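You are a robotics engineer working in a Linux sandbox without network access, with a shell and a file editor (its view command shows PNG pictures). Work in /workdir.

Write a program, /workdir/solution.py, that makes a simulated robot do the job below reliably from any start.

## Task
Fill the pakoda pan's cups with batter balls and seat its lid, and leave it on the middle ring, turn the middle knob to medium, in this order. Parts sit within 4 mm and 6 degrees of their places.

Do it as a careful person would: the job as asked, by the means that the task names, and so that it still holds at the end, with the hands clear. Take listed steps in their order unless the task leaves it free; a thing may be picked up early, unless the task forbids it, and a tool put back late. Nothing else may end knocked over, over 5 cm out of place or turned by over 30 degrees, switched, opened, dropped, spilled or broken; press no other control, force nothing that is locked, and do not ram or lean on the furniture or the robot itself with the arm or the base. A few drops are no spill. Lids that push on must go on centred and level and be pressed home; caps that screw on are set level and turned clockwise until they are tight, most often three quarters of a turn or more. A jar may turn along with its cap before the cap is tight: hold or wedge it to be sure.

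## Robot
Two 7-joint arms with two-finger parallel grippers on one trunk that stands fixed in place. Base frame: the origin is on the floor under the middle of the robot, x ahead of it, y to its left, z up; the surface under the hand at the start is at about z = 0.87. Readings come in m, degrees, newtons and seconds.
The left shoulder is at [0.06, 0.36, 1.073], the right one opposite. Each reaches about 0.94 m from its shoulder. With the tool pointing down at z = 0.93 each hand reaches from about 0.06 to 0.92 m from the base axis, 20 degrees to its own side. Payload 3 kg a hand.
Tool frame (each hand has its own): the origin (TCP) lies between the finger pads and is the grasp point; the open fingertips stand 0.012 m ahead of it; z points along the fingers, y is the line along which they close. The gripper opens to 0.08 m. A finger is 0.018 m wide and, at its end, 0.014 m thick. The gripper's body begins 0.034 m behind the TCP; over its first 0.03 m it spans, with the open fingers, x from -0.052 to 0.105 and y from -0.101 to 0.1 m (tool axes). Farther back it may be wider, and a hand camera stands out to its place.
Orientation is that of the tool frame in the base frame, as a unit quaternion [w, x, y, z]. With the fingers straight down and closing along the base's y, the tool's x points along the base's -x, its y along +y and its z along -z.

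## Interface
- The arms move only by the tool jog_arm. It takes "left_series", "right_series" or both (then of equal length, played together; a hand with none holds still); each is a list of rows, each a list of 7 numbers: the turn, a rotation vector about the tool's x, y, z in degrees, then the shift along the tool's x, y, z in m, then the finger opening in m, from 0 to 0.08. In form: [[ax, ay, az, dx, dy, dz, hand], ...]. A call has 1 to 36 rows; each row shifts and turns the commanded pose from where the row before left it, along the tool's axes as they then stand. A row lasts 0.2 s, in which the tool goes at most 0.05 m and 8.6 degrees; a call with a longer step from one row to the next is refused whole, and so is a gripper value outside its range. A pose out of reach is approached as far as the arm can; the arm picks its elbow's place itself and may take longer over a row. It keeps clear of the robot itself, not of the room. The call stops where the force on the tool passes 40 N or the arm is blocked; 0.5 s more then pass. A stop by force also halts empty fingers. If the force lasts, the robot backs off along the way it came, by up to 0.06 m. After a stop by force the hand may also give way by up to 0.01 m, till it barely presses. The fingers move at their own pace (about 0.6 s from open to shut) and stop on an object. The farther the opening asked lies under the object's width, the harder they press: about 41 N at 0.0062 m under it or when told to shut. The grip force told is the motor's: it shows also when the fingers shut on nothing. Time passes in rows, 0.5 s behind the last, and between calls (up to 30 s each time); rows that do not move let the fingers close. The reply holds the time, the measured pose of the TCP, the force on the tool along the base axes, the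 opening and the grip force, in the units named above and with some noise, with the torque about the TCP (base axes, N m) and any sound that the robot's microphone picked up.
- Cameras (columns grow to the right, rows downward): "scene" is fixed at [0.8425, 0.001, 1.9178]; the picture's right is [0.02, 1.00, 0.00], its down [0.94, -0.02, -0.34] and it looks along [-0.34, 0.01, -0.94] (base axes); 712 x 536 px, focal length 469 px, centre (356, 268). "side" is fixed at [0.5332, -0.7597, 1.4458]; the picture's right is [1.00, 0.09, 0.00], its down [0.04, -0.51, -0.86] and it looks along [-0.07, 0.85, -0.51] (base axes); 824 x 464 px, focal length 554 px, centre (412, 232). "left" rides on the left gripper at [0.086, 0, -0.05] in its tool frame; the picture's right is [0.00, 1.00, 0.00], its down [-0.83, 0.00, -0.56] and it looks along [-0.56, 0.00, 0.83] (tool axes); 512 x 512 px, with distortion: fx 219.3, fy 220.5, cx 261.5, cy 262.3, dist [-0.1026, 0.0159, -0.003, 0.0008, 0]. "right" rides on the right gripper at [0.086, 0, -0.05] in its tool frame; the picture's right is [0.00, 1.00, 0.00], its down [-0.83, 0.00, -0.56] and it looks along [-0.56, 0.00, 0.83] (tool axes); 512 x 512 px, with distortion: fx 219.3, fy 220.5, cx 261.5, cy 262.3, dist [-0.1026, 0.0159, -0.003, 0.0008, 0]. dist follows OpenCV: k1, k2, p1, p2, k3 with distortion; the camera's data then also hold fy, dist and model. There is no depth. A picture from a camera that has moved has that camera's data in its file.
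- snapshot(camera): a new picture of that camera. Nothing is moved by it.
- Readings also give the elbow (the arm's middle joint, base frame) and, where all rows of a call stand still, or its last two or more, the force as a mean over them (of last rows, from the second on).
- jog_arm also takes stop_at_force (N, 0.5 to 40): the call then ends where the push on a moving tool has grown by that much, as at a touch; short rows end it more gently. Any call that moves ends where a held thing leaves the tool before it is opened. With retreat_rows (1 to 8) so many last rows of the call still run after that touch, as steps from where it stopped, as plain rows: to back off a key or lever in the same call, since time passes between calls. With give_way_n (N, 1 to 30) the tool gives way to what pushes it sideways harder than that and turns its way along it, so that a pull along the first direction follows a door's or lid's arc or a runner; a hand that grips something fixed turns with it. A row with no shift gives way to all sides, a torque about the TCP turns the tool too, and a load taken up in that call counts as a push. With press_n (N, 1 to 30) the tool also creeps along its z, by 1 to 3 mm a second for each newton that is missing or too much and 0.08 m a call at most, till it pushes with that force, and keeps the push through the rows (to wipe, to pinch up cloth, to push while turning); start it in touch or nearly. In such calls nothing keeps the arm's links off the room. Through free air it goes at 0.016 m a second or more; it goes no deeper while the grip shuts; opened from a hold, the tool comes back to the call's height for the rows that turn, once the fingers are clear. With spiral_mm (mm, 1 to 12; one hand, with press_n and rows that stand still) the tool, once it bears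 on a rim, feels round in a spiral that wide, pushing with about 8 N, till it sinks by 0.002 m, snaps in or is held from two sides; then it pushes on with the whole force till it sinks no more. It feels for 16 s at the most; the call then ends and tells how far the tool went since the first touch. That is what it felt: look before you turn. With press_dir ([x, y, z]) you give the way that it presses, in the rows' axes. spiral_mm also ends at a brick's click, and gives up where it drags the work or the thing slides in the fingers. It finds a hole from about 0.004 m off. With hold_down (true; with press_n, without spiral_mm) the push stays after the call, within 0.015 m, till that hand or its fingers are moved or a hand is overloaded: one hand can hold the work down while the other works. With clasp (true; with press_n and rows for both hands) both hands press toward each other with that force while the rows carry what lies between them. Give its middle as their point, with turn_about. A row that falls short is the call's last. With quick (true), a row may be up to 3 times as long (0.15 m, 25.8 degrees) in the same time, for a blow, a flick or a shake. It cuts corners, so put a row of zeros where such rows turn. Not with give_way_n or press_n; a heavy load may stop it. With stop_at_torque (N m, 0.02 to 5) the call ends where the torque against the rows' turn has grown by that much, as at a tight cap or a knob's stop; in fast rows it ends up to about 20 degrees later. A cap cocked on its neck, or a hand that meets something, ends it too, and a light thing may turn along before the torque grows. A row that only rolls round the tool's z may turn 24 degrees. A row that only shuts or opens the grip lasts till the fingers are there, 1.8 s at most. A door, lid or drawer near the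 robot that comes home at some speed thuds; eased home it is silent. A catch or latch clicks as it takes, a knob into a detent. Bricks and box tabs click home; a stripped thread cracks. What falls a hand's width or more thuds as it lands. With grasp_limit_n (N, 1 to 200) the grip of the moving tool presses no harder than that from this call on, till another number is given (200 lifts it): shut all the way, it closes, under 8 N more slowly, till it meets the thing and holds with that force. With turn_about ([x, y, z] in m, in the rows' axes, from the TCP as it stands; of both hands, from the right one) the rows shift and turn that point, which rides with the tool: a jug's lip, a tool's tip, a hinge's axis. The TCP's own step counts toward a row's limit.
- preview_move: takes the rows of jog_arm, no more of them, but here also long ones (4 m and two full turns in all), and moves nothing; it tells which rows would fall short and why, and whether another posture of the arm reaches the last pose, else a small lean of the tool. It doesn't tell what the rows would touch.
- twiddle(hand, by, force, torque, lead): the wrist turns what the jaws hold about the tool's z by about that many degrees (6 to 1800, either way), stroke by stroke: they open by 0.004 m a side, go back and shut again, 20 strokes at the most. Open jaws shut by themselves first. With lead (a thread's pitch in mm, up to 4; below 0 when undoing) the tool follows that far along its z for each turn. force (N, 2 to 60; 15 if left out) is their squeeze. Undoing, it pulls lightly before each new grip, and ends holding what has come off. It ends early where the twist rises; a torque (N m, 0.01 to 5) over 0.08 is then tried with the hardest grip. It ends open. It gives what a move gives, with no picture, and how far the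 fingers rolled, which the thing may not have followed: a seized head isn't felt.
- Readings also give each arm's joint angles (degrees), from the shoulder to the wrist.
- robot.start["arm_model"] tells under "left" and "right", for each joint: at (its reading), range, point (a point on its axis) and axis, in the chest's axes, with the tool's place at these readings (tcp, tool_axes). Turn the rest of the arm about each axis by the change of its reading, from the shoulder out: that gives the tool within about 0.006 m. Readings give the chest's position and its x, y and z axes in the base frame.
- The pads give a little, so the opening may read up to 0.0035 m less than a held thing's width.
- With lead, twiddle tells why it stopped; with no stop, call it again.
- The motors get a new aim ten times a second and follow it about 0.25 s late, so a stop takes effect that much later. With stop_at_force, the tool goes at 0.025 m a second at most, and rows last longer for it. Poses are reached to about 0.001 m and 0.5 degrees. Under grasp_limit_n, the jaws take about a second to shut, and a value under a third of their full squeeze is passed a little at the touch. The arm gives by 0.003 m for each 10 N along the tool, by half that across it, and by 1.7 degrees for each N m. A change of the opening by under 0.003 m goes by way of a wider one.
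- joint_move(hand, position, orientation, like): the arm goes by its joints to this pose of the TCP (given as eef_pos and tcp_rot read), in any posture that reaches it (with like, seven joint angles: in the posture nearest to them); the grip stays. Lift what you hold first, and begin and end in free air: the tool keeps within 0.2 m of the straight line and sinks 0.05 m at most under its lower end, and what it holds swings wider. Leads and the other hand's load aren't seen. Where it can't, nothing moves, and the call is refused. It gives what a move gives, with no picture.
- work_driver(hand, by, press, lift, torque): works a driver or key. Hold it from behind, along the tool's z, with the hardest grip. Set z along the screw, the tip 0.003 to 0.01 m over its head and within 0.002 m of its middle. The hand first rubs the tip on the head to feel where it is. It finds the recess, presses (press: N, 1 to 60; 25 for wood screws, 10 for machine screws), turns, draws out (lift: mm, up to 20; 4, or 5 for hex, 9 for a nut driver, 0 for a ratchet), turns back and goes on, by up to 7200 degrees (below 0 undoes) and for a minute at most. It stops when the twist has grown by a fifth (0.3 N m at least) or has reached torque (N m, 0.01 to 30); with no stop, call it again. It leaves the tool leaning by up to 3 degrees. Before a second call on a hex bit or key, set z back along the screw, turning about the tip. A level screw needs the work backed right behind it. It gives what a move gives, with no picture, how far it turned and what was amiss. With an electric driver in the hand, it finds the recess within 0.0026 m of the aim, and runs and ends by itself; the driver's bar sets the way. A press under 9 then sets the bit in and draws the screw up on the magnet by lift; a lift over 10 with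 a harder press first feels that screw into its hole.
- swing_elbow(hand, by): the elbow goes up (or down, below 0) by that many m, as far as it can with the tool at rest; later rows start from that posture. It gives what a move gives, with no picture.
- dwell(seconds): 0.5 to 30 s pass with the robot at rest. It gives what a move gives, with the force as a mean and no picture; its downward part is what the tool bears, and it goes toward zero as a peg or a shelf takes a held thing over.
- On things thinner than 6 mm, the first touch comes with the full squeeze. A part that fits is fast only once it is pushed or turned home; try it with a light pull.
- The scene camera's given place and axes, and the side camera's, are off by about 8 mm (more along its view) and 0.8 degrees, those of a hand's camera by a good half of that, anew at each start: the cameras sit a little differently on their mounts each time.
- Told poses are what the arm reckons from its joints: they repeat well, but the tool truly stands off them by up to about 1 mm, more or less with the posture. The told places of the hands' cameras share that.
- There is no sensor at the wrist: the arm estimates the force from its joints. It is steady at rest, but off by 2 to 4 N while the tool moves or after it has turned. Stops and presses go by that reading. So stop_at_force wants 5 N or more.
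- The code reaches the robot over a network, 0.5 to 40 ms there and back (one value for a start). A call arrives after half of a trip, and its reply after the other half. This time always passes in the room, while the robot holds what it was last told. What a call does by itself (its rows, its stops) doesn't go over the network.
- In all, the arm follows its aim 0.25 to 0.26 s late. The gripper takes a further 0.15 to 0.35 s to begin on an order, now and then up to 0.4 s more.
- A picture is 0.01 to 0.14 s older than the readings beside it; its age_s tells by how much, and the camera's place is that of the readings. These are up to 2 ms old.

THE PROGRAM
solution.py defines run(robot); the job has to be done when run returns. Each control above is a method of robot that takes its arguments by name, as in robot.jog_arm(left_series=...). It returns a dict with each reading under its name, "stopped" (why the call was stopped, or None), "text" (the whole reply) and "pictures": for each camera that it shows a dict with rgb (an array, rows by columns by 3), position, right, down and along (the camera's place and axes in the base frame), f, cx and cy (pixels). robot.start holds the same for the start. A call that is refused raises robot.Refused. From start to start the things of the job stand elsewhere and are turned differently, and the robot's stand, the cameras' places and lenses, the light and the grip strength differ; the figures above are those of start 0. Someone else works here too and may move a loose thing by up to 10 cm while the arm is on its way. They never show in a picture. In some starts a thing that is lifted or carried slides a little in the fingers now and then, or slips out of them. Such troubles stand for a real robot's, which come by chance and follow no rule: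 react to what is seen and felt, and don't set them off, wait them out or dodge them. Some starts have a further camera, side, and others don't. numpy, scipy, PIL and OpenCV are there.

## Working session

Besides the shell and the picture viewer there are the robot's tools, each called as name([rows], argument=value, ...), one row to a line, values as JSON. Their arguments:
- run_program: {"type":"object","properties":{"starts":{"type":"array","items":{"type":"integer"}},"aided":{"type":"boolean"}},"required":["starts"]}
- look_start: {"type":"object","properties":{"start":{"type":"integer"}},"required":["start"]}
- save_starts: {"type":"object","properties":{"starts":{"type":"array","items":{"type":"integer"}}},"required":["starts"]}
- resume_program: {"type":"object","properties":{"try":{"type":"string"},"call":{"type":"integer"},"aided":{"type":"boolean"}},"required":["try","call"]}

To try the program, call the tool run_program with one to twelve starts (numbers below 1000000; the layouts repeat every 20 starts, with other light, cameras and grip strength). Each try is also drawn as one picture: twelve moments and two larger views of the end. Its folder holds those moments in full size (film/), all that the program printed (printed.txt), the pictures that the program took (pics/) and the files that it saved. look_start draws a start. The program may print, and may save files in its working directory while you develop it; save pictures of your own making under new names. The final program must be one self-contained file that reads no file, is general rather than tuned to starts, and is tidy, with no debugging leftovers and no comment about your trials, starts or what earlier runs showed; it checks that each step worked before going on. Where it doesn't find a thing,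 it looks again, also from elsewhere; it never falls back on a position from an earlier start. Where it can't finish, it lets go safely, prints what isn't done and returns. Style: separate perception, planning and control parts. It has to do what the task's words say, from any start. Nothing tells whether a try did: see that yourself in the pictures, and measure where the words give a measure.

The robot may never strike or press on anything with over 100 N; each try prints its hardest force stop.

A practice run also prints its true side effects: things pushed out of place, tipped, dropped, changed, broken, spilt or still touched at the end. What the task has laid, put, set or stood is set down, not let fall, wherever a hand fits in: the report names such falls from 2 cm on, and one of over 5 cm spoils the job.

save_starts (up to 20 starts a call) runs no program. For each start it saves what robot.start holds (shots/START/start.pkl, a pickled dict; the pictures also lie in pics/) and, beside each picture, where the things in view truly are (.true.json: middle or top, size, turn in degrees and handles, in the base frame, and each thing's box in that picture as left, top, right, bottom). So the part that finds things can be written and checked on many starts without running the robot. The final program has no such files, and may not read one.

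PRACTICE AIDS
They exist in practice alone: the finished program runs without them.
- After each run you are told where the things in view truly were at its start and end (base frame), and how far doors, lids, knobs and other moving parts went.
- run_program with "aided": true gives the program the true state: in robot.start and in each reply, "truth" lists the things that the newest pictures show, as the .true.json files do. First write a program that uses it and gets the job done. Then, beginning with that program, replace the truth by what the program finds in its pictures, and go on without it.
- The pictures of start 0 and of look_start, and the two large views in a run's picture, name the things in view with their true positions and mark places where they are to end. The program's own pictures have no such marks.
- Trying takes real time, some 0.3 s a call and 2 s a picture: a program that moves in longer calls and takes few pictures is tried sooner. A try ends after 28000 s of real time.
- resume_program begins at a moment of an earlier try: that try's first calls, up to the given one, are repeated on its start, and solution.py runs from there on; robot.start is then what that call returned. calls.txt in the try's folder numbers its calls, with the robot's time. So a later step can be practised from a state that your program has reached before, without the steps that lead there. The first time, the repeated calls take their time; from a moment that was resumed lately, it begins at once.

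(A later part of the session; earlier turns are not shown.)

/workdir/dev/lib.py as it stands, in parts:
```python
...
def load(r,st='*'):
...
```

run_program(starts=[502,503,505,507,510,512,514,516,517,518,519,509])

```text
start 502: the program ran to its end; ended at 374 s after 188 calls; force stops 0; side effects: none; picture: runs/029_start502/film.png
truly, at the start (base frame, m): middle ring top [0.844, 0.104, 0.916], turned -90.0 degrees; pakoda pan middle [0.405, 0.104, 0.888], turned -90.0 degrees; batter ball middle [0.369, -0.081, 0.888], turned -90.0 degrees; batter ball middle [0.394, -0.287, 0.884], turned 58.0 degrees; batter ball middle [0.335, -0.146, 0.888], turned 16.0 degrees; batter ball middle [0.467, -0.144, 0.888], turned 47.0 degrees; batter ball middle [0.466, -0.213, 0.888], turned -30.0 degrees; batter ball middle [0.354, -0.214, 0.888], turned -57.0 degrees; batter ball middle [0.492, -0.063, 0.888], turned -23.0 degrees; glass lid middle [0.405, 0.359, 0.904], turned -90.0 degrees; middle knob middle [0.588, -0.106, 0.904], turned to 0.0 degrees (shut 0.0, open 160.0); front right knob middle [0.588, -0.262, 0.904], turned to 0.0 degrees (shut 0.0, open 160.0); back right knob middle [0.588, -0.184, 0.904], turned to 0.0 degrees (shut 0.0, open 160.0); front left knob middle [0.588, 0.05, 0.904], turned to 160.0 degrees (shut 0.0, open 160.0); pakoda middle [0.698, 0.298, 0.933], turned 43.0 degrees; frying pan middle [0.704, 0.274, 0.948], turned -114.0 degrees
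truly, at the end (base frame, m): middle ring top [0.844, 0.104, 0.916], turned -90.0 degrees; pakoda pan middle [0.844, 0.104, 0.93], turned -94.0 degrees; batter ball middle [0.843, 0.105, 0.935], turned -70.0 degrees; batter ball middle [0.89, 0.071, 0.935], turned -67.0 degrees; batter ball middle [0.798, 0.135, 0.935], turned -2.0 degrees; batter ball middle [0.847, 0.16, 0.935], turned 98.0 degrees; batter ball middle [0.84, 0.047, 0.935], turned 12.0 degrees; batter ball middle [0.792, 0.08, 0.935], turned -89.0 degrees; batter ball middle [0.894, 0.129, 0.935], turned 3.0 degrees; glass lid middle [0.843, 0.104, 0.967], turned -93.0 degrees; middle knob middle [0.588, -0.106, 0.904], turned to 129.1 degrees (shut 0.0, open 160.0); paper towel middle [0.415, -0.52, 0.87], its own corners [[0.308, -0.439, 0.871], [0.334, -0.627, 0.87], [0.522, -0.601, 0.87], [0.496, -0.413, 0.87]], 100% lying open; front right knob middle [0.588, -0.262, 0.904], turned to 0.0 degrees (shut 0.0, open 160.0); pakoda middle [0.712, 0.386, 0.932], turned -27.0 degrees; large steel plate middle [0.69, -0.5, 0.882], turned -90.0 degrees; pakoda middle [0.688, 0.344, 0.933], turned 82.0 degrees
truly, parts that move: middle knob turns from 0 (shut) to 160 (open) degrees: 0 at the start, 0 to 129.1 on the way, 129.1 at the end; front right knob turns from 0 (shut) to 160 (open) degrees: 0 at the start, 0 to 0 on the way, 0 at the end; back right knob turns from 0 (shut) to 160 (open) degrees: 0 at the start, 0 to 0 on the way, 0 at the end; front left knob turns from 0 (shut) to 160 (open) degrees: 160 at the start, 160 to 160 on the way, 160 at the end; back left knob turns from 0 (shut) to 160 (open) degrees: 0 at the start, 0 to 0 on the way, 0 at the end

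start 503: the program ran to its end; ended at 353 s after 175 calls; force stops 0; side effects: none; picture: runs/029_start503/film.png
truly, at the start (base frame, m): middle ring top [0.894, 0.054, 0.916], turned -90.0 degrees; pakoda pan middle [0.457, 0.115, 0.888], turned -90.0 degrees; batter ball middle [0.422, -0.07, 0.888], turned -90.0 degrees; batter ball middle [0.549, -0.072, 0.888], turned 120.0 degrees; batter ball middle [0.367, -0.057, 0.888], turned 147.0 degrees; batter ball middle [0.459, -0.135, 0.888], turned 69.0 degrees; batter ball middle [0.491, -0.051, 0.888], turned -166.0 degrees; batter ball middle [0.395, -0.218, 0.888], turned 63.0 degrees; batter ball middle [0.391, -0.129, 0.888], turned -173.0 degrees; glass lid middle [0.455, 0.37, 0.904], turned -90.0 degrees; middle knob middle [0.638, -0.156, 0.904], turned to 0.0 degrees (shut 0.0, open 160.0); pakoda middle [0.748, 0.248, 0.933], turned 43.0 degrees; pakoda middle [0.738, 0.294, 0.933], turned 82.0 degrees; frying pan middle [0.754, 0.224, 0.948], turned -114.0 degrees; back right knob middle [0.638, -0.234, 0.904], turned to 0.0 degrees (shut 0.0, open 160.0); pakoda middle [0.784, 0.276, 0.932], turned 129.0 degrees
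truly, at the end (base frame, m): middle ring top [0.894, 0.054, 0.916], turned -90.0 degrees; pakoda pan middle [0.895, 0.055, 0.93], turned -114.0 degrees; batter ball middle [0.948, 0.059, 0.935], turned -109.0 degrees; batter ball middle [0.864, 0.099, 0.935], turned 64.0 degrees; batter ball middle [0.917, 0.107, 0.935], turned -147.0 degrees; batter ball middle [0.84, 0.048, 0.935], turned 55.0 degrees; batter ball middle [0.893, 0.055, 0.935], turned -136.0 degrees; batter ball middle [0.927, 0.007, 0.935], turned -56.0 degrees; batter ball middle [0.872, 0.003, 0.935], turned -129.0 degrees; glass lid middle [0.895, 0.054, 0.967], turned -114.0 degrees; middle knob middle [0.638, -0.156, 0.904], turned to 130.0 degrees (shut 0.0, open 160.0); paper towel middle [0.465, -0.57, 0.87], its own corners [[0.358, -0.489, 0.871], [0.384, -0.677, 0.87], [0.572, -0.651, 0.87], [0.546, -0.463, 0.87]], 100% lying open; front right knob middle [0.638, -0.312, 0.904], turned to 0.0 degrees (shut 0.0, open 160.0)
truly, parts that move: middle knob turns from 0 (shut) to 160 (open) degrees: 0 at the start, 0 to 130 on the way, 130 at the end; back right knob turns from 0 (shut) to 160 (open) degrees: 0 at the start, 0 to 0 on the way, 0 at the end; front right knob turns from 0 (shut) to 160 (open) degrees: 0 at the start, 0 to 0 on the way, 0 at the end; front left knob turns from 0 (shut) to 160 (open) degrees: 160 at the start, 160 to 160 on the way, 160 at the end; back left knob turns from 0 (shut) to 160 (open) degrees: 0 at the start, 0 to 0 on the way, 0 at the end

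start 505: the program ran to its end; ended at 406 s after 204 calls; force stops 0; side effects: none; picture: runs/029_start505/film.png
truly, at the start (base frame, m): middle ring top [0.844, 0.004, 0.916], turned -90.0 degrees; pakoda pan middle [0.406, 0.013, 0.888], turned -91.0 degrees; batter ball middle [0.365, -0.171, 0.888], turned -91.0 degrees; batter ball middle [0.489, -0.16, 0.888], turned 168.0 degrees; batter ball middle [0.47, -0.388, 0.884], turned 164.0 degrees; batter ball middle [0.4, -0.237, 0.888], turned 68.0 degrees; batter ball middle [0.316, -0.391, 0.884], turned -3.0 degrees; batter ball middle [0.489, -0.316, 0.888], turned -144.0 degrees; batter ball middle [0.411, -0.378, 0.884], turned 116.0 degrees; glass lid middle [0.413, 0.268, 0.904], turned -91.0 degrees; middle knob middle [0.588, -0.206, 0.904], turned to 0.0 degrees (shut 0.0, open 160.0); front right knob middle [0.588, -0.362, 0.904], turned to 0.0 degrees (shut 0.0, open 160.0); back right knob middle [0.588, -0.284, 0.904], turned to 0.0 degrees (shut 0.0, open 160.0); small burner cap middle [0.733, -0.258, 0.906], turned -90.0 degrees; back left knob middle [0.588, -0.128, 0.904], turned to 0.0 degrees (shut 0.0, open 160.0); small burner crown middle [0.733, -0.258, 0.895], turned -90.0 degrees
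truly, at the end (base frame, m): middle ring top [0.844, 0.004, 0.916], turned -90.0 degrees; pakoda pan middle [0.842, 0.004, 0.93], turned -90.0 degrees; batter ball middle [0.841, 0.005, 0.935], turned -86.0 degrees; batter ball middle [0.888, 0.034, 0.935], turned -163.0 degrees; batter ball middle [0.843, -0.052, 0.935], turned 179.0 degrees; batter ball middle [0.842, 0.061, 0.935], turned 127.0 degrees; batter ball middle [0.89, -0.022, 0.935], turned -106.0 degrees; batter ball middle [0.792, 0.035, 0.935], turned -169.0 degrees; batter ball middle [0.794, -0.024, 0.935], turned 39.0 degrees; glass lid middle [0.841, 0.005, 0.967], turned -88.0 degrees; middle knob middle [0.588, -0.206, 0.904], turned to 129.1 degrees (shut 0.0, open 160.0); paper towel middle [0.415, -0.62, 0.87], its own corners [[0.308, -0.539, 0.871], [0.334, -0.727, 0.87], [0.522, -0.701, 0.87], [0.496, -0.513, 0.87]], 100% lying open; front right knob middle [0.588, -0.362, 0.904], turned to 0.0 degrees (shut 0.0, open 160.0); back right knob middle [0.588, -0.284, 0.904], turned to 0.0 degrees (shut 0.0, open 160.0); large steel plate middle [0.69, -0.6, 0.882], turned -90.0 degrees; batter bowl middle [0.68, 0.705, 0.911], turned -90.0 degrees
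truly, parts that move: middle knob turns from 0 (shut) to 160 (open) degrees: 0 at the start, 0 to 129.1 on the way, 129.1 at the end; front right knob turns from 0 (shut) to 160 (open) degrees: 0 at the start, 0 to 0 on the way, 0 at the end; back right knob turns from 0 (shut) to 160 (open) degrees: 0 at the start, 0 to 0 on the way, 0 at the end; back left knob turns from 0 (shut) to 160 (open) degrees: 0 at the start, 0 to 0 on the way, 0 at the end; front left knob turns from 0 (shut) to 160 (open) degrees: 160 at the start, 160 to 160 on the way, 160 at the end

start 507: the program ran to its end; ended at 421 s after 211 calls; force stops 0; side effects: none; picture: runs/029_start507/film.png
truly, at the start (base frame, m): middle ring top [0.844, -0.046, 0.916], turned -90.0 degrees; pakoda pan middle [0.414, -0.003, 0.888], turned -89.0 degrees; batter ball middle [0.381, -0.188, 0.888], turned -89.0 degrees; batter ball middle [0.505, -0.166, 0.888], turned 157.0 degrees; batter ball middle [0.327, -0.426, 0.884], turned -171.0 degrees; batter ball middle [0.324, -0.194, 0.888], turned -14.0 degrees; batter ball middle [0.514, -0.274, 0.888], turned 43.0 degrees; batter ball middle [0.374, -0.348, 0.888], turned 135.0 degrees; batter ball middle [0.461, -0.432, 0.884], turned -113.0 degrees; glass lid middle [0.409, 0.252, 0.904], turned -89.0 degrees; middle knob middle [0.588, -0.256, 0.904], turned to 0.0 degrees (shut 0.0, open 160.0); pakoda middle [0.698, 0.148, 0.933], turned 43.0 degrees; pakoda middle [0.688, 0.194, 0.933], turned 82.0 degrees; frying pan middle [0.704, 0.124, 0.948], turned -114.0 degrees; back right knob middle [0.588, -0.334, 0.904], turned to 0.0 degrees (shut 0.0, open 160.0); front right knob middle [0.588, -0.412,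 0.904], turned to 0.0 degrees (shut 0.0, open 160.0)
truly, at the end (base frame, m): middle ring top [0.844, -0.046, 0.916], turned -90.0 degrees; pakoda pan middle [0.843, -0.046, 0.93], turned -89.0 degrees; batter ball middle [0.842, -0.045, 0.935], turned -79.0 degrees; batter ball middle [0.89, -0.016, 0.935], turned -170.0 degrees; batter ball middle [0.892, -0.07, 0.934], turned 158.0 degrees; batter ball middle [0.844, 0.011, 0.935], turned 74.0 degrees; batter ball middle [0.794, -0.019, 0.935], turned 8.0 degrees; batter ball middle [0.795, -0.074, 0.935], turned 75.0 degrees; batter ball middle [0.843, -0.103, 0.935], turned -42.0 degrees; glass lid middle [0.842, -0.045, 0.967], turned -89.0 degrees; middle knob middle [0.588, -0.256, 0.904], turned to 130.0 degrees (shut 0.0, open 160.0); front right knob middle [0.588, -0.412, 0.904], turned to 0.0 degrees (shut 0.0, open 160.0); paper towel middle [0.415, -0.67, 0.87], its own corners [[0.308, -0.589, 0.871], [0.334, -0.777, 0.87], [0.522, -0.751, 0.87], [0.496, -0.563, 0.87]], 100% lying open; back right knob middle [0.588, -0.334, 0.904], turned to 0.0 degrees (shut 0.0, open 160.0); batter bowl middle [0.68, 0.655, 0.911], turned -90.0 degrees; large steel plate middle [0.69, -0.65, 0.882], turned -90.0 degrees
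truly, parts that move: middle knob turns from 0 (shut) to 160 (open) degrees: 0 at the start, 0 to 130 on the way, 130 at the end; back right knob turns from 0 (shut) to 160 (open) degrees: 0 at the start, 0 to 0 on the way, 0 at the end; front right knob turns from 0 (shut) to 160 (open) degrees: 0 at the start, 0 to 0 on the way, 0 at the end; front left knob turns from 0 (shut) to 160 (open) degrees: 160 at the start, 160 to 160 on the way, 160 at the end; back left knob turns from 0 (shut) to 160 (open) degrees: 0 at the start, 0 to 0 on the way, 0 at the end; top pan drawer slides from 0 (shut) to 475 (open) mm: 0 at the start, 0 to 0 on the way, 0 at the end

start 510: the program ran to its end; ended at 347 s after 173 calls; force stops 0; side effects: none; picture: runs/029_start510/film.png
truly, at the start (base frame, m): middle ring top [0.844, 0.104, 0.916], turned -90.0 degrees; pakoda pan middle [0.404, 0.113, 0.888], turned -88.0 degrees; batter ball middle [0.374, -0.074, 0.888], turned -88.0 degrees; batter ball middle [0.48, -0.199, 0.888], turned 145.0 degrees; batter ball middle [0.343, -0.14, 0.888], turned 18.0 degrees; batter ball middle [0.475, -0.117, 0.888], turned -69.0 degrees; batter ball middle [0.356, -0.29, 0.884], turned -69.0 degrees; batter ball middle [0.487, -0.282, 0.884], turned -62.0 degrees; batter ball middle [0.504, -0.061, 0.888], turned -96.0 degrees; glass lid middle [0.394, 0.367, 0.904], turned -88.0 degrees; middle knob middle [0.588, -0.106, 0.904], turned to 0.0 degrees (shut 0.0, open 160.0); pakoda middle [0.698, 0.298, 0.933], turned 43.0 degrees; pakoda middle [0.688, 0.344, 0.933], turned 82.0 degrees; frying pan middle [0.704, 0.274, 0.948], turned -114.0 degrees; pakoda middle [0.734, 0.326, 0.932], turned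 129.0 degrees; front left knob middle [0.588, 0.05, 0.904], turned to 160.0 degrees (shut 0.0, open 160.0)
truly, at the end (base frame, m): middle ring top [0.844, 0.104, 0.916], turned -90.0 degrees; pakoda pan middle [0.843, 0.103, 0.93], turned -95.0 degrees; batter ball middle [0.841, 0.103, 0.935], turned -83.0 degrees; batter ball middle [0.792, 0.081, 0.935], turned -149.0 degrees; batter ball middle [0.798, 0.135, 0.935], turned -39.0 degrees; batter ball middle [0.848, 0.158, 0.935], turned -4.0 degrees; batter ball middle [0.887, 0.073, 0.935], turned -161.0 degrees; batter ball middle [0.837, 0.046, 0.935], turned -62.0 degrees; batter ball middle [0.892, 0.128, 0.935], turned -69.0 degrees; glass lid middle [0.841, 0.103, 0.967], turned -95.0 degrees; middle knob middle [0.588, -0.106, 0.904], turned to 129.6 degrees (shut 0.0, open 160.0); paper towel middle [0.415, -0.52, 0.87], its own corners [[0.308, -0.439, 0.871], [0.334, -0.627, 0.87], [0.522, -0.601, 0.87], [0.496, -0.413, 0.87]], 100% lying open; front right knob middle [0.588, -0.262, 0.904], turned to 0.0 degrees (shut 0.0, open 160.0); pakoda middle [0.712, 0.386, 0.932], turned -27.0 degrees; large steel plate middle [0.69, -0.5, 0.882], turned -90.0 degrees; pakoda middle [0.688, 0.344, 0.933], turned 82.0 degrees
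truly, parts that move: middle knob turns from 0 (shut) to 160 (open) degrees: 0 at the start, 0 to 129.6 on the way, 129.6 at the end; front left knob turns from 0 (shut) to 160 (open) degrees: 160 at the start, 160 to 160 on the way, 160 at the end; back left knob turns from 0 (shut) to 160 (open) degrees: 0 at the start, 0 to 0 on the way, 0 at the end; back right knob turns from 0 (shut) to 160 (open) degrees: 0 at the start, 0 to 0 on the way, 0 at the end; front right knob turns from 0 (shut) to 160 (open) degrees: 0 at the start, 0 to 0 on the way, 0 at the end

start 512: the program ran to its end; ended at 379 s after 183 calls; force stops 0; side effects: none; picture: runs/029_start512/film.png
truly, at the start (base frame, m): middle ring top [0.894, 0.054, 0.916], turned -90.0 degrees; pakoda pan middle [0.449, 0.058, 0.888], turned -90.0 degrees; batter ball middle [0.414, -0.128, 0.888], turned -90.0 degrees; batter ball middle [0.477, -0.104, 0.888], turned 85.0 degrees; batter ball middle [0.539, -0.334, 0.884], turned 91.0 degrees; batter ball middle [0.362, -0.242, 0.888], turned 106.0 degrees; batter ball middle [0.477, -0.335, 0.884], turned -69.0 degrees; batter ball middle [0.415, -0.258, 0.888], turned 175.0 degrees; batter ball middle [0.534, -0.262, 0.888], turned 148.0 degrees; glass lid middle [0.448, 0.313, 0.904], turned -90.0 degrees; middle knob middle [0.638, -0.156, 0.904], turned to 0.0 degrees (shut 0.0, open 160.0); front right knob middle [0.638, -0.312, 0.904], turned to 0.0 degrees (shut 0.0, open 160.0); back right knob middle [0.638, -0.234, 0.904], turned to 0.0 degrees (shut 0.0, open 160.0); pakoda middle [0.748, 0.248, 0.933], turned 43.0 degrees; small burner cap middle [0.783, -0.208, 0.906], turned -90.0 degrees; pakoda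 middle [0.738, 0.294, 0.933], turned 82.0 degrees
truly, at the end (base frame, m): middle ring top [0.894, 0.054, 0.916], turned -90.0 degrees; pakoda pan middle [0.894, 0.054, 0.93], turned -115.0 degrees; batter ball middle [0.893, 0.055, 0.935], turned -106.0 degrees; batter ball middle [0.951, 0.06, 0.935], turned 74.0 degrees; batter ball middle [0.926, 0.009, 0.935], turned -54.0 degrees; batter ball middle [0.917, 0.106, 0.935], turned 172.0 degrees; batter ball middle [0.87, 0.003, 0.935], turned -91.0 degrees; batter ball middle [0.863, 0.101, 0.935], turned 65.0 degrees; batter ball middle [0.838, 0.05, 0.935], turned 128.0 degrees; glass lid middle [0.894, 0.054, 0.967], turned -115.0 degrees; middle knob middle [0.638, -0.156, 0.904], turned to 128.4 degrees (shut 0.0, open 160.0); paper towel middle [0.465, -0.57, 0.87], its own corners [[0.358, -0.489, 0.871], [0.384, -0.677, 0.87], [0.572, -0.651, 0.87], [0.546, -0.463, 0.87]], 100% lying open; front right knob middle [0.638, -0.312, 0.904], turned to 0.0 degrees (shut 0.0, open 160.0)
truly, parts that move: middle knob turns from 0 (shut) to 160 (open) degrees: 0 at the start, 0 to 128.4 on the way, 128.4 at the end; front right knob turns from 0 (shut) to 160 (open) degrees: 0 at the start, 0 to 0 on the way, 0 at the end; back right knob turns from 0 (shut) to 160 (open) degrees: 0 at the start, 0 to 0 on the way, 0 at the end; front left knob turns from 0 (shut) to 160 (open) degrees: 160 at the start, 160 to 160 on the way, 160 at the end; back left knob turns from 0 (shut) to 160 (open) degrees: 0 at the start, 0 to 0 on the way, 0 at the end

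start 514: the program ran to its end; ended at 351 s after 175 calls; force stops 0; side effects: none; picture: runs/029_start514/film.png
truly, at the start (base frame, m): middle ring top [0.844, -0.046, 0.916], turned -90.0 degrees; pakoda pan middle [0.408, -0.039, 0.888], turned -89.0 degrees; batter ball middle [0.375, -0.225, 0.888], turned -89.0 degrees; batter ball middle [0.447, -0.224, 0.888], turned -36.0 degrees; batter ball middle [0.494, -0.364, 0.888], turned 116.0 degrees; batter ball middle [0.317, -0.436, 0.884], turned 9.0 degrees; batter ball middle [0.446, -0.441, 0.884], turned 11.0 degrees; batter ball middle [0.425, -0.294, 0.888], turned 158.0 degrees; batter ball middle [0.318, -0.203, 0.888], turned -13.0 degrees; glass lid middle [0.404, 0.216, 0.904], turned -89.0 degrees; middle knob middle [0.588, -0.256, 0.904], turned to 0.0 degrees (shut 0.0, open 160.0); front left knob middle [0.588, -0.1, 0.904], turned to 160.0 degrees (shut 0.0, open 160.0); pakoda middle [0.698, 0.148, 0.933], turned 43.0 degrees; frying pan middle [0.704, 0.124, 0.948], turned -114.0 degrees; back left knob middle [0.588, -0.178, 0.904], turned to 0.0 degrees (shut 0.0, open 160.0); pakoda middle [0.688, 0.194, 0.933], turned 82.0 degrees
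truly, at the end (base frame, m): middle ring top [0.844, -0.046, 0.916], turned -90.0 degrees; pakoda pan middle [0.843, -0.045, 0.93], turned -89.0 degrees; batter ball middle [0.89, -0.016, 0.935], turned -79.0 degrees; batter ball middle [0.844, 0.011, 0.935], turned 59.0 degrees; batter ball middle [0.795, -0.073, 0.935], turned 112.0 degrees; batter ball middle [0.891, -0.072, 0.935], turned -103.0 degrees; batter ball middle [0.844, -0.103, 0.935], turned 22.0 degrees; batter ball middle [0.796, -0.016, 0.935], turned 110.0 degrees; batter ball middle [0.843, -0.045, 0.935], turned 15.0 degrees; glass lid middle [0.843, -0.044, 0.967], turned -89.0 degrees; middle knob middle [0.588, -0.256, 0.904], turned to 129.6 degrees (shut 0.0, open 160.0); front right knob middle [0.588, -0.412, 0.904], turned to 0.0 degrees (shut 0.0, open 160.0); paper towel middle [0.415, -0.67, 0.87], its own corners [[0.308, -0.589, 0.871], [0.334, -0.777, 0.87], [0.522, -0.751, 0.87], [0.496, -0.563, 0.87]], 100% lying open; back right knob middle [0.588, -0.334, 0.904], turned to 0.0 degrees (shut 0.0, open 160.0); batter bowl middle [0.68, 0.655, 0.911], turned -90.0 degrees; large steel plate middle [0.69, -0.65, 0.882], turned -90.0 degrees
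truly, parts that move: middle knob turns from 0 (shut) to 160 (open) degrees: 0 at the start, 0 to 129.6 on the way, 129.6 at the end; front left knob turns from 0 (shut) to 160 (open) degrees: 160 at the start, 160 to 160 on the way, 160 at the end; back left knob turns from 0 (shut) to 160 (open) degrees: 0 at the start, 0 to 0 on the way, 0 at the end; front right knob turns from 0 (shut) to 160 (open) degrees: 0 at the start, 0 to 0 on the way, 0 at the end; back right knob turns from 0 (shut) to 160 (open) degrees: 0 at the start, 0 to 0 on the way, 0 at the end

start 516: the program ran to its end; ended at 352 s after 175 calls; force stops 0; side effects: none; picture: runs/029_start516/film.png
truly, at the start (base frame, m): middle ring top [0.794, 0.104, 0.916], turned -90.0 degrees; pakoda pan middle [0.364, 0.159, 0.888], turned -91.0 degrees; batter ball middle [0.326, -0.025, 0.888], turned -91.0 degrees; batter ball middle [0.391, -0.085, 0.888], turned 128.0 degrees; batter ball middle [0.277, -0.077, 0.888], turned 107.0 degrees; batter ball middle [0.457, -0.091, 0.888], turned 62.0 degrees; batter ball middle [0.449, -0.284, 0.884], turned -60.0 degrees; batter ball middle [0.3, -0.159, 0.888], turned 168.0 degrees; batter ball middle [0.362, -0.144, 0.888], turned 105.0 degrees; glass lid middle [0.366, 0.414, 0.904], turned -91.0 degrees; middle knob middle [0.538, -0.106, 0.904], turned to 0.0 degrees (shut 0.0, open 160.0); back right knob middle [0.538, -0.184, 0.904], turned to 0.0 degrees (shut 0.0, open 160.0); front right knob middle [0.538, -0.262, 0.904], turned to 0.0 degrees (shut 0.0, open 160.0); back left knob middle [0.538, -0.028, 0.904], turned to 0.0 degrees (shut 0.0, open 160.0); small burner cap middle [0.683, -0.158,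 0.906], turned -90.0 degrees; small burner crown middle [0.683, -0.158, 0.895], turned -90.0 degrees
truly, at the end (base frame, m): middle ring top [0.794, 0.104, 0.916], turned -90.0 degrees; pakoda pan middle [0.794, 0.104, 0.93], turned -90.0 degrees; batter ball middle [0.792, 0.103, 0.935], turned -82.0 degrees; batter ball middle [0.844, 0.131, 0.935], turned 139.0 degrees; batter ball middle [0.794, 0.159, 0.935], turned -161.0 degrees; batter ball middle [0.748, 0.131, 0.935], turned 31.0 degrees; batter ball middle [0.842, 0.076, 0.935], turned -111.0 degrees; batter ball middle [0.793, 0.049, 0.935], turned -155.0 degrees; batter ball middle [0.746, 0.075, 0.935], turned 115.0 degrees; glass lid middle [0.794, 0.103, 0.967], turned -90.0 degrees; middle knob middle [0.538, -0.106, 0.904], turned to 130.6 degrees (shut 0.0, open 160.0); paper towel middle [0.365, -0.52, 0.87], its own corners [[0.258, -0.439, 0.871], [0.284, -0.627, 0.87], [0.472, -0.601, 0.87], [0.446, -0.413, 0.87]], 100% lying open; large steel plate middle [0.64, -0.5, 0.882], turned -90.0 degrees; front right knob middle [0.538, -0.262, 0.904], turned to 0.0 degrees (shut 0.0, open 160.0); pakoda middle [0.662, 0.386, 0.932], turned -27.0 degrees; pakoda middle [0.638, 0.344, 0.933], turned 82.0 degrees
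truly, parts that move: middle knob turns from 0 (shut) to 160 (open) degrees: 0 at the start, 0 to 130.6 on the way, 130.6 at the end; back right knob turns from 0 (shut) to 160 (open) degrees: 0 at the start, 0 to 0 on the way, 0 at the end; front right knob turns from 0 (shut) to 160 (open) degrees: 0 at the start, 0 to 0 on the way, 0 at the end; back left knob turns from 0 (shut) to 160 (open) degrees: 0 at the start, 0 to 0 on the way, 0 at the end; front left knob turns from 0 (shut) to 160 (open) degrees: 160 at the start, 160 to 160 on the way, 160 at the end

start 517: the program ran to its end; ended at 363 s after 181 calls; force stops 0; side effects: none; picture: runs/029_start517/film.png
truly, at the start (base frame, m): middle ring top [0.844, 0.104, 0.916], turned -90.0 degrees; pakoda pan middle [0.399, 0.12, 0.888], turned 84.0 degrees; batter ball middle [0.353, -0.069, 0.888], turned -90.0 degrees; batter ball middle [0.481, -0.048, 0.888], turned -176.0 degrees; batter ball middle [0.453, -0.225, 0.888], turned 76.0 degrees; batter ball middle [0.308, -0.189, 0.888], turned 157.0 degrees; batter ball middle [0.406, -0.052, 0.888], turned 137.0 degrees; batter ball middle [0.35, -0.289, 0.884], turned -144.0 degrees; batter ball middle [0.392, -0.214, 0.888], turned 73.0 degrees; glass lid middle [0.391, 0.371, 0.904], turned -90.0 degrees; middle knob middle [0.588, -0.106, 0.904], turned to 0.0 degrees (shut 0.0, open 160.0); back right knob middle [0.588, -0.184, 0.904], turned to 0.0 degrees (shut 0.0, open 160.0); front right knob middle [0.588, -0.262, 0.904], turned to 0.0 degrees (shut 0.0, open 160.0); back left knob middle [0.588, -0.028, 0.904], turned to 0.0 degrees (shut 0.0, open 160.0); pakoda middle [0.698, 0.298, 0.933], turned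 43.0 degrees; small burner cap middle [0.733, -0.158, 0.906], turned -90.0 degrees
truly, at the end (base frame, m): middle ring top [0.844, 0.104, 0.916], turned -90.0 degrees; pakoda pan middle [0.844, 0.103, 0.93], turned 80.0 degrees; batter ball middle [0.854, 0.158, 0.935], turned -35.0 degrees; batter ball middle [0.896, 0.122, 0.935], turned -157.0 degrees; batter ball middle [0.834, 0.048, 0.935], turned 65.0 degrees; batter ball middle [0.801, 0.139, 0.935], turned 112.0 degrees; batter ball middle [0.844, 0.103, 0.935], turned 92.0 degrees; batter ball middle [0.887, 0.069, 0.935], turned 107.0 degrees; batter ball middle [0.793, 0.085, 0.935], turned 78.0 degrees; glass lid middle [0.844, 0.104, 0.967], turned -95.0 degrees; middle knob middle [0.588, -0.106, 0.904], turned to 129.1 degrees (shut 0.0, open 160.0); paper towel middle [0.415, -0.52, 0.87], its own corners [[0.308, -0.439, 0.871], [0.334, -0.627, 0.87], [0.522, -0.601, 0.87], [0.496, -0.413, 0.87]], 100% lying open; front right knob middle [0.588, -0.262, 0.904], turned to 0.0 degrees (shut 0.0, open 160.0); large steel plate middle [0.69, -0.5, 0.882], turned -90.0 degrees; pakoda middle [0.712, 0.386, 0.932], turned -27.0 degrees; pakoda middle [0.688, 0.344, 0.933], turned 82.0 degrees
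truly, parts that move: middle knob turns from 0 (shut) to 160 (open) degrees: 0 at the start, 0 to 129.1 on the way, 129.1 at the end; back right knob turns from 0 (shut) to 160 (open) degrees: 0 at the start, 0 to 0 on the way, 0 at the end; front right knob turns from 0 (shut) to 160 (open) degrees: 0 at the start, 0 to 0 on the way, 0 at the end; back left knob turns from 0 (shut) to 160 (open) degrees: 0 at the start, 0 to 0 on the way, 0 at the end; front left knob turns from 0 (shut) to 160 (open) degrees: 160 at the start, 160 to 160 on the way, 160 at the end

start 518: the program ran to its end; ended at 354 s after 175 calls; force stops 0; side effects: none; picture: runs/029_start518/film.png
truly, at the start (base frame, m): middle ring top [0.844, 0.104, 0.916], turned -90.0 degrees; pakoda pan middle [0.405, 0.104, 0.888], turned -90.0 degrees; batter ball middle [0.369, -0.081, 0.888], turned -90.0 degrees; batter ball middle [0.484, -0.089, 0.888], turned -84.0 degrees; batter ball middle [0.317, -0.199, 0.888], turned -107.0 degrees; batter ball middle [0.417, -0.221, 0.888], turned -127.0 degrees; batter ball middle [0.426, -0.063, 0.888], turned 178.0 degrees; batter ball middle [0.318, -0.275, 0.885], turned 152.0 degrees; batter ball middle [0.483, -0.202, 0.888], turned 4.0 degrees; glass lid middle [0.405, 0.359, 0.904], turned -90.0 degrees; middle knob middle [0.588, -0.106, 0.904], turned to 0.0 degrees (shut 0.0, open 160.0); pakoda middle [0.698, 0.298, 0.933], turned 43.0 degrees; front left knob middle [0.588, 0.05, 0.904], turned to 160.0 degrees (shut 0.0, open 160.0); frying pan middle [0.704, 0.274, 0.948], turned -114.0 degrees; pakoda middle [0.688, 0.344, 0.933], turned 82.0 degrees; pakoda middle [0.734, 0.326, 0.932], turned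 129.0 degrees
truly, at the end (base frame, m): middle ring top [0.844, 0.104, 0.916], turned -90.0 degrees; pakoda pan middle [0.844, 0.103, 0.93], turned -100.0 degrees; batter ball middle [0.896, 0.122, 0.935], turned -90.0 degrees; batter ball middle [0.854, 0.155, 0.935], turned -9.0 degrees; batter ball middle [0.801, 0.139, 0.935], turned -147.0 degrees; batter ball middle [0.834, 0.048, 0.935], turned -116.0 degrees; batter ball middle [0.841, 0.103, 0.935], turned -127.0 degrees; batter ball middle [0.89, 0.065, 0.935], turned 21.0 degrees; batter ball middle [0.792, 0.084, 0.935], turned 13.0 degrees; glass lid middle [0.844, 0.103, 0.967], turned -100.0 degrees; middle knob middle [0.588, -0.106, 0.904], turned to 130.0 degrees (shut 0.0, open 160.0); paper towel middle [0.415, -0.52, 0.87], its own corners [[0.308, -0.439, 0.871], [0.334, -0.627, 0.87], [0.522, -0.601, 0.87], [0.496, -0.413, 0.87]], 100% lying open; front right knob middle [0.588, -0.262, 0.904], turned to 0.0 degrees (shut 0.0, open 160.0); pakoda middle [0.712, 0.386, 0.932], turned -27.0 degrees; pakoda middle [0.688, 0.344, 0.933], turned 82.0 degrees; large steel plate middle [0.69, -0.5, 0.882], turned -90.0 degrees
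truly, parts that move: middle knob turns from 0 (shut) to 160 (open) degrees: 0 at the start, 0 to 130 on the way, 130 at the end; front left knob turns from 0 (shut) to 160 (open) degrees: 160 at the start, 160 to 160 on the way, 160 at the end; back left knob turns from 0 (shut) to 160 (open) degrees: 0 at the start, 0 to 0 on the way, 0 at the end; back right knob turns from 0 (shut) to 160 (open) degrees: 0 at the start, 0 to 0 on the way, 0 at the end; front right knob turns from 0 (shut) to 160 (open) degrees: 0 at the start, 0 to 0 on the way, 0 at the end

start 519: the program ran to its end; ended at 362 s after 179 calls; force stops 0; side effects: none; picture: runs/029_start519/film.png
truly, at the start (base frame, m): middle ring top [0.894, 0.104, 0.916], turned -90.0 degrees; pakoda pan middle [0.458, 0.121, 0.888], turned -91.0 degrees; batter ball middle [0.419, -0.063, 0.888], turned -91.0 degrees; batter ball middle [0.391, -0.13, 0.888], turned 19.0 degrees; batter ball middle [0.376, -0.29, 0.884], turned -34.0 degrees; batter ball middle [0.507, -0.2, 0.888], turned 81.0 degrees; batter ball middle [0.467, -0.125, 0.888], turned -71.0 degrees; batter ball middle [0.377, -0.196, 0.888], turned -130.0 degrees; batter ball middle [0.464, -0.283, 0.884], turned -180.0 degrees; glass lid middle [0.462, 0.376, 0.904], turned -91.0 degrees; middle knob middle [0.638, -0.106, 0.904], turned to 0.0 degrees (shut 0.0, open 160.0); front right knob middle [0.638, -0.262, 0.904], turned to 0.0 degrees (shut 0.0, open 160.0); back right knob middle [0.638, -0.184, 0.904], turned to 0.0 degrees (shut 0.0, open 160.0); long steel tray middle [0.458, 0.121, 0.876], turned -91.0 degrees; small burner cap middle [0.783, -0.158, 0.906], turned -90.0 degrees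; pakoda middle [0.748, 0.298, 0.933], turned 43.0 degrees
truly, at the end (base frame, m): middle ring top [0.894, 0.104, 0.916], turned -90.0 degrees; pakoda pan middle [0.894, 0.104, 0.93], turned -120.0 degrees; batter ball middle [0.892, 0.104, 0.935], turned -112.0 degrees; batter ball middle [0.923, 0.151, 0.935], turned 53.0 degrees; batter ball middle [0.922, 0.058, 0.935], turned -154.0 degrees; batter ball middle [0.865, 0.153, 0.935], turned -39.0 degrees; batter ball middle [0.949, 0.106, 0.935], turned -91.0 degrees; batter ball middle [0.837, 0.104, 0.935], turned -160.0 degrees; batter ball middle [0.868, 0.054, 0.935], turned 172.0 degrees; glass lid middle [0.893, 0.104, 0.967], turned -119.0 degrees; middle knob middle [0.638, -0.106, 0.904], turned to 129.6 degrees (shut 0.0, open 160.0); paper towel middle [0.465, -0.52, 0.87], its own corners [[0.358, -0.439, 0.871], [0.384, -0.627, 0.87], [0.572, -0.601, 0.87], [0.546, -0.413, 0.87]], 100% lying open; front right knob middle [0.638, -0.262, 0.904], turned to 0.0 degrees (shut 0.0, open 160.0)
truly, parts that move: middle knob turns from 0 (shut) to 160 (open) degrees: 0 at the start, 0 to 129.6 on the way, 129.6 at the end; front right knob turns from 0 (shut) to 160 (open) degrees: 0 at the start, 0 to 0 on the way, 0 at the end; back right knob turns from 0 (shut) to 160 (open) degrees: 0 at the start, 0 to 0 on the way, 0 at the end; front left knob turns from 0 (shut) to 160 (open) degrees: 160 at the start, 160 to 160 on the way, 160 at the end; back left knob turns from 0 (shut) to 160 (open) degrees: 0 at the start, 0 to 0 on the way, 0 at the end

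start 509: the program ran to its end; ended at 356 s after 175 calls; force stops 0; side effects: none; picture: runs/029_start509/film.png
truly, at the start (base frame, m): middle ring top [0.794, 0.004, 0.916], turned -90.0 degrees; pakoda pan middle [0.356, 0.014, 0.888], turned -89.0 degrees; batter ball middle [0.325, -0.172, 0.888], turned -89.0 degrees; batter ball middle [0.444, -0.169, 0.888], turned 138.0 degrees; batter ball middle [0.292, -0.238, 0.888], turned 17.0 degrees; batter ball middle [0.354, -0.281, 0.888], turned -170.0 degrees; batter ball middle [0.289, -0.388, 0.884], turned -105.0 degrees; batter ball middle [0.402, -0.366, 0.884], turned -10.0 degrees; batter ball middle [0.455, -0.299, 0.888], turned -23.0 degrees; glass lid middle [0.351, 0.269, 0.904], turned -89.0 degrees; middle knob middle [0.538, -0.206, 0.904], turned to 0.0 degrees (shut 0.0, open 160.0); front left knob middle [0.538, -0.05, 0.904], turned to 160.0 degrees (shut 0.0, open 160.0); pakoda middle [0.648, 0.198, 0.933], turned 43.0 degrees; front right knob middle [0.538, -0.362, 0.904], turned to 0.0 degrees (shut 0.0, open 160.0); back right knob middle [0.538, -0.284, 0.904], turned to 0.0 degrees (shut 0.0, open 160.0); frying pan middle [0.654, 0.174, 0.948], turned -114.0 degrees
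truly, at the end (base frame, m): middle ring top [0.794, 0.004, 0.916], turned -90.0 degrees; pakoda pan middle [0.793, 0.005, 0.93], turned -90.0 degrees; batter ball middle [0.791, 0.003, 0.935], turned -79.0 degrees; batter ball middle [0.842, 0.033, 0.935], turned 163.0 degrees; batter ball middle [0.794, 0.059, 0.935], turned 87.0 degrees; batter ball middle [0.745, 0.033, 0.935], turned 138.0 degrees; batter ball middle [0.844, -0.022, 0.935], turned 97.0 degrees; batter ball middle [0.793, -0.053, 0.935], turned -12.0 degrees; batter ball middle [0.745, -0.025, 0.935], turned 9.0 degrees; glass lid middle [0.794, 0.005, 0.967], turned -90.0 degrees; middle knob middle [0.538, -0.206, 0.904], turned to 129.1 degrees (shut 0.0, open 160.0); front right knob middle [0.538, -0.362, 0.904], turned to 0.0 degrees (shut 0.0, open 160.0); paper towel middle [0.365, -0.62, 0.87], its own corners [[0.258, -0.539, 0.871], [0.284, -0.727, 0.87], [0.472, -0.701, 0.87], [0.446, -0.513, 0.87]], 100% lying open; back right knob middle [0.538, -0.284, 0.904], turned to 0.0 degrees (shut 0.0, open 160.0); large steel plate middle [0.64, -0.6, 0.882], turned -90.0 degrees; batter bowl middle [0.63, 0.705, 0.911], turned -90.0 degrees
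truly, parts that move: middle knob turns from 0 (shut) to 160 (open) degrees: 0 at the start, 0 to 129.1 on the way, 129.1 at the end; front left knob turns from 0 (shut) to 160 (open) degrees: 160 at the start, 160 to 160 on the way, 160 at the end; front right knob turns from 0 (shut) to 160 (open) degrees: 0 at the start, 0 to 0 on the way, 0 at the end; back right knob turns from 0 (shut) to 160 (open) degrees: 0 at the start, 0 to 0 on the way, 0 at the end; back left knob turns from 0 (shut) to 160 (open) degrees: 0 at the start, 0 to 0 on the way, 0 at the end
```

```bash
cd /workdir && cmp solution.py /tmp/final_029.py && echo same && wc -l solution.py && ls runs | grep ^029 && for s in 502 505 507 503; do echo "== $s"; ls runs/029_start$s; cat runs/029_start$s/printed.txt; wc -l runs/029_start$s/calls.txt; done; cat dev/t59.py
```

```text
same
1465 solution.py
029_start502
029_start503
029_start505
029_start507
029_start509
029_start510
029_start512
029_start514
029_start516
029_start517
029_start518
029_start519
== 502
calls.txt
film
film.png
pics
printed.txt
solution.py
188 runs/029_start502/calls.txt
== 505
calls.txt
film
film.png
pics
printed.txt
solution.py
204 runs/029_start505/calls.txt
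== 507
calls.txt
film
film.png
pics
printed.txt
solution.py
211 runs/029_start507/calls.txt
== 503
calls.txt
film
film.png
pics
printed.txt
solution.py
175 runs/029_start503/calls.txt
from lib import *
E={303:"894 54|893 55 -109|946 66 857 97 909 108 839 45 890 56 928 12 872 3|893 54",
403:"894 54|895 54 -114|948 59 863 100 917 105 841 48 894 54 929 9 873 3|894 54",
404:"894 54|892 54 -110|891 54 948 63 871 0 912 107 854 98 835 45 927 11|892 54",
406:"844 -46|843 -45 -89|846 -102 894 -15 843 -46 893 -69 796 -74 794 -17 841 10|843 -45",
408:"794 154|793 153 -95|842 177 793 154 747 188 840 122 797 208 788 97 741 128|794 154",
409:"794 4|795 6 -90|792 4 842 37 794 63 746 36 845 -19 795 -52 746 -23|794 6",
411:"794 54|794 54 -90|793 55 843 83 795 111 794 -2 840 26 743 82 746 26|793 54",
413:"844 54|844 54 -94|893 78 848 109 800 86 889 24 839 -2 793 30 845 56|842 55",
415:"794 104|795 104 -90|795 104 746 132 795 158 794 49 842 131 745 74 845 75|795 104",
419:"894 104|894 104 -120|892 103 923 152 922 58 865 152 949 106 836 104 866 55|894 104",
401:"894 54|892 54 -109|891 54 928 11 834 42 855 96 875 -1 947 66 909 106|892 54",
420:"844 104|843 104 -95|843 104 894 127 847 158 792 81 839 48 797 136 888 73|843 102"}
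for k,s in E.items():
    r,p,b,l=[np.array(x.split(),float) for x in s.split('|')]; pan=Place(np.r_[p[:2]/1000,0],p[2]+90)
    print(k,'pan %.1f lid %.1f balls'%(apart(r,p[:2]),apart(l,p[:2])),np.sort(1000*off_cups(np.c_[b.reshape(-1,2)/1000,np.zeros(7)],pan))[::-1].round(1))
for st in (303,406,409,411,415,419,420):
    o=''
    for f in sorted(glob.glob('/workdir/runs/028_start%d/pics/*.json'%st))[12:]:
        z=json.load(open(f))['position'][2]; c='H' if z>1.17 else 'P' if z>1.1025 else 'a' if z>1.06 else 'c' if z>0.995 else 'b'
        o+=c if 'right' in f else c.join('()')
    print(st,o.replace(')(',''))
```

```bash
cd /workdir && head -40 runs/029_start505/calls.txt; ls runs/029_start505/pics | head -100
```

```text
1 2.4 s jog_arm
2 4.9 s jog_arm
3 4.9 s snapshot
4 8.5 s jog_arm
5 8.5 s snapshot
6 13.3 s jog_arm
7 13.3 s snapshot
8 17.2 s jog_arm
9 17.2 s snapshot
10 21.3 s jog_arm
11 21.4 s snapshot
12 28.1 s jog_arm
13 28.2 s snapshot
14 31.8 s jog_arm
15 34.7 s jog_arm
16 34.7 s snapshot
17 38.4 s jog_arm
18 38.4 s snapshot
19 42.9 s jog_arm
20 42.9 s snapshot
21 46.7 s jog_arm
22 46.7 s snapshot
23 50.7 s jog_arm
24 50.7 s snapshot
25 56.7 s jog_arm
26 56.7 s snapshot
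27 59.6 s jog_arm
28 59.6 s snapshot
29 62.5 s jog_arm
30 62.6 s snapshot
31 64.9 s jog_arm
32 64.9 s snapshot
33 66.8 s jog_arm
34 66.8 s snapshot
35 70.6 s jog_arm
36 72.3 s jog_arm
37 75.6 s jog_arm
38 75.6 s snapshot
39 77.1 s jog_arm
40 79.4 s jog_arm
000_left.json
000_left.png
000_right.json
000_right.png
000_scene.json
000_scene.png
000_side.json
000_side.png
003_left.json
003_left.png
006_left.json
006_left.png
008_left.json
008_left.png
011_left.json
011_left.png
013_left.json
013_left.png
016_left.json
016_left.png
020_right.json
020_right.png
022_right.json
022_right.png
025_right.json
025_right.png
027_right.json
027_right.png
030_right.json
030_right.png
033_right.json
033_right.png
035_right.json
035_right.png
038_right.json
038_right.png
040_right.json
040_right.png
042_right.json
042_right.png
048_right.json
048_right.png
055_right.json
055_right.png
057_right.json
057_right.png
062_right.json
062_right.png
070_right.json
070_right.png
072_right.json
072_right.png
079_right.json
079_right.png
081_right.json
081_right.png
083_right.json
083_right.png
086_right.json
086_right.png
092_right.json
092_right.png
094_right.json
094_right.png
097_right.json
097_right.png
099_right.json
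099_right.png
104_right.json
104_right.png
111_right.json
111_right.png
114_right.json
114_right.png
119_right.json
119_right.png
126_right.json
126_right.png
128_right.json
128_right.png
133_right.json
133_right.png
140_right.json
140_right.png
142_right.json
142_right.png
147_right.json
147_right.png
154_right.json
154_right.png
156_right.json
156_right.png
161_right.json
161_right.png
168_right.json
168_right.png
176_right.json
176_right.png
179_left.json
179_left.png
```

```bash
cd /workdir && cat > /tmp/seq.py <<'E'
import glob,json
for st in (503,502,505,507,509,510,512,514,516,517,518,519):
    o=''
    for f in sorted(glob.glob('/workdir/runs/029_start%d/pics/*.json'%st))[4:]:
        z=json.load(open(f))['position'][2]; c='H' if z>1.17 else 'P' if z>1.1025 else 'a' if z>1.06 else 'c' if z>0.995 else 'b'
        o+=c if 'right' in f else c.join('()')
    print(st,sum(1 for _ in open('/workdir/runs/029_start%d/calls.txt'%st)),o.replace(')(',''))
E
python3 /tmp/seq.py
```

```text
503 175 (HccccH)HccccHaHacbacbacbacbacbacbacba(PccPcH)PaPPHccP
502 188 (HccccH)HccccHPHacaacbacbacbacbacbacbacbPP(PccPcH)PPPPHccP
505 204 (HccccH)HccccHPHacbacbacPHacPHacbacbacbacbacbPP(PccPcH)HPHHHccH
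507 211 (HccccH)HccccHPHacbacbacbacPHacbacbacbacPHacbPPP(PccPcH)HPHHHccH
509 175 (HccccH)HccccHPHacbacbacbacbacbacbPbbP(PccPcH)HPHHHccH
510 173 (HccccH)HccccHPHacbacbacbacbacbacbacaacbP(PccPcH)PPPHccP
512 183 (HccccH)HccccHPHacaacbaacbacbacbacbacbacbP(PccPcH)PPPPHccP
514 175 (HccccH)HccccHPHacbacbacbacbacbacbacbP(PccPcH)HPHHHccH
516 175 (HccccH)HccccHPHacbacbacbacbacbPcbacbP(PccPcH)HPHHHccH
517 181 (HccccH)HccccHPHacbacbacbacbacaacbacbacbP(PccPcH)HPHHHccH
518 175 (HccccH)HccccHPHacbacbacbacbacbacbacbP(PccPcH)HaHHHccH
519 179 (HccccH)HccccHPHacbacbacbacbacbacbacbP(PcPccPcH)PPPPHccP
```

```bash
cd /workdir && grep -n "^def \|^class \|^# ---\|^# ===" solution.py | sed -n 1,200p
```

```text
17:# ======================================================================================= geometry
23:def turn(axis, angle):
27:def heading(angle):
31:def bearing(vector):
35:def wrap(angle, period=360.0, about=0.0):
39:def apart(a, b):
44:def at_height(point, z):
48:def level_grid(half, cell, z=0.0):
54:class Place(namedtuple("Place", "foot yaw tilt", defaults=[(0.0, 0.0)])):
71:class Pose(namedtuple("Pose", "point axes")):
89:# ========================================================================================= shapes
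94:def circle(radius, height, centre=(0.0, 0.0)):
101:def rectangle(half, height, centre=(0.0, 0.0), corner=0.004, spacing=0.003):
153:# ===================================================================================== perception
156:def edge_field(image):
166:class View:
244:def agreement(views, outline, place):
255:def scan(views, outline, around, reach, yaws=(0.0,), cell=0.002, possible=lambda feet: True):
286:def match_edges(view, outline, place, reach):
303:def edge_errors(views, matches, place):
308:def nudged(place, change, free):
315:def refine(views, outline, place, free="xy", reaches=(4, 3, 2, 2)):
327:def refine_by_contrast(views, outline, place, shift, tilt):
343:def calibrate(views, outline, places):
362:def find(views, outline, around, reach, yaws=(0.0,), cell=0.002, free=None, least=0.5):
369:def best_fit(view, outline, places):
373:def yaws_near(yaw, spread, step=2.0):
377:def find_at_any_height(view, outline, around, reach, yaws):
385:def find_frying_pan(view, around, reach):
390:def find_lid(view, around, reach):
405:def fit_lid(views, rough):
414:def lid_is_seated(views, pan, least=0.83):
420:def beyond_tray(points, tray):
425:def plate_colour(view, pan):
432:def colour_gains(views, pan):
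437:def is_yellow(rgb):
441:def is_batter(rgb):
446:def round_blobs(view, mask, z):
464:def ball_rays(view, z):
474:def find_balls(view, z):
479:def resting_height(ball, tray):
484:def triangulate_ball(first, rough, second, tray):
497:def shows_batter(view, pan, point):
505:def off_cups(points, pan):
510:def ball_middle(view, rough):
519:def balls_in_pan(view, pan):
539:def empty_cups(balls, pan):
544:def support_shift(before, after, ring):
560:def find_middle_knob(view, around, reach):
566:def read_pointer(view, knob):
583:# ======================================================================================= planning
605:def reachable(hand, pose, spare=0.0):
613:def within_reach(hand, pose):
620:def from_above(hand, point, yaw):
627:def viewpoint(hand, target, distance, yaw, lean, sight=27.0):
640:def camera_over(hand, target, height, yaw, lean=-18.0):
644:def frying_pan_gap(pose, frying_pan, shape=GRIPPER):
656:def fingertips(opening):
662:def ball_grasp(hand, ball, others, scene):
685:def cup_yaw(hand, pan, cup):
692:def ball_release(hand, grasp, pan, cup):
700:def lid_grasp(lid, yaw):
706:def handle_grasp(hold, pan):
714:def held_pan(hold, pose):
723:def handle_approach(hold, pan, height):
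727:def sunken_grasp(lost, firm, pan, droop):
735:def nose_up(pose, pan):
741:def holds_of(hand):
747:def can_hold(hold, pan, frying_pan, lift=0.0):
755:def plan_carry(ring, frying_pan):
770:def plan_route(carry, start, frying_pan):
785:def plan_slide(hand, pan, ring, frying_pan):
800:# ======================================================================================== control
803:class Failed(Exception):
807:class Arms:
912:# ====================================================================================== the scene
921:class Scene:
1110:# ======================================================================================== the job
1117:class Cook:
1448:def run(robot):
```

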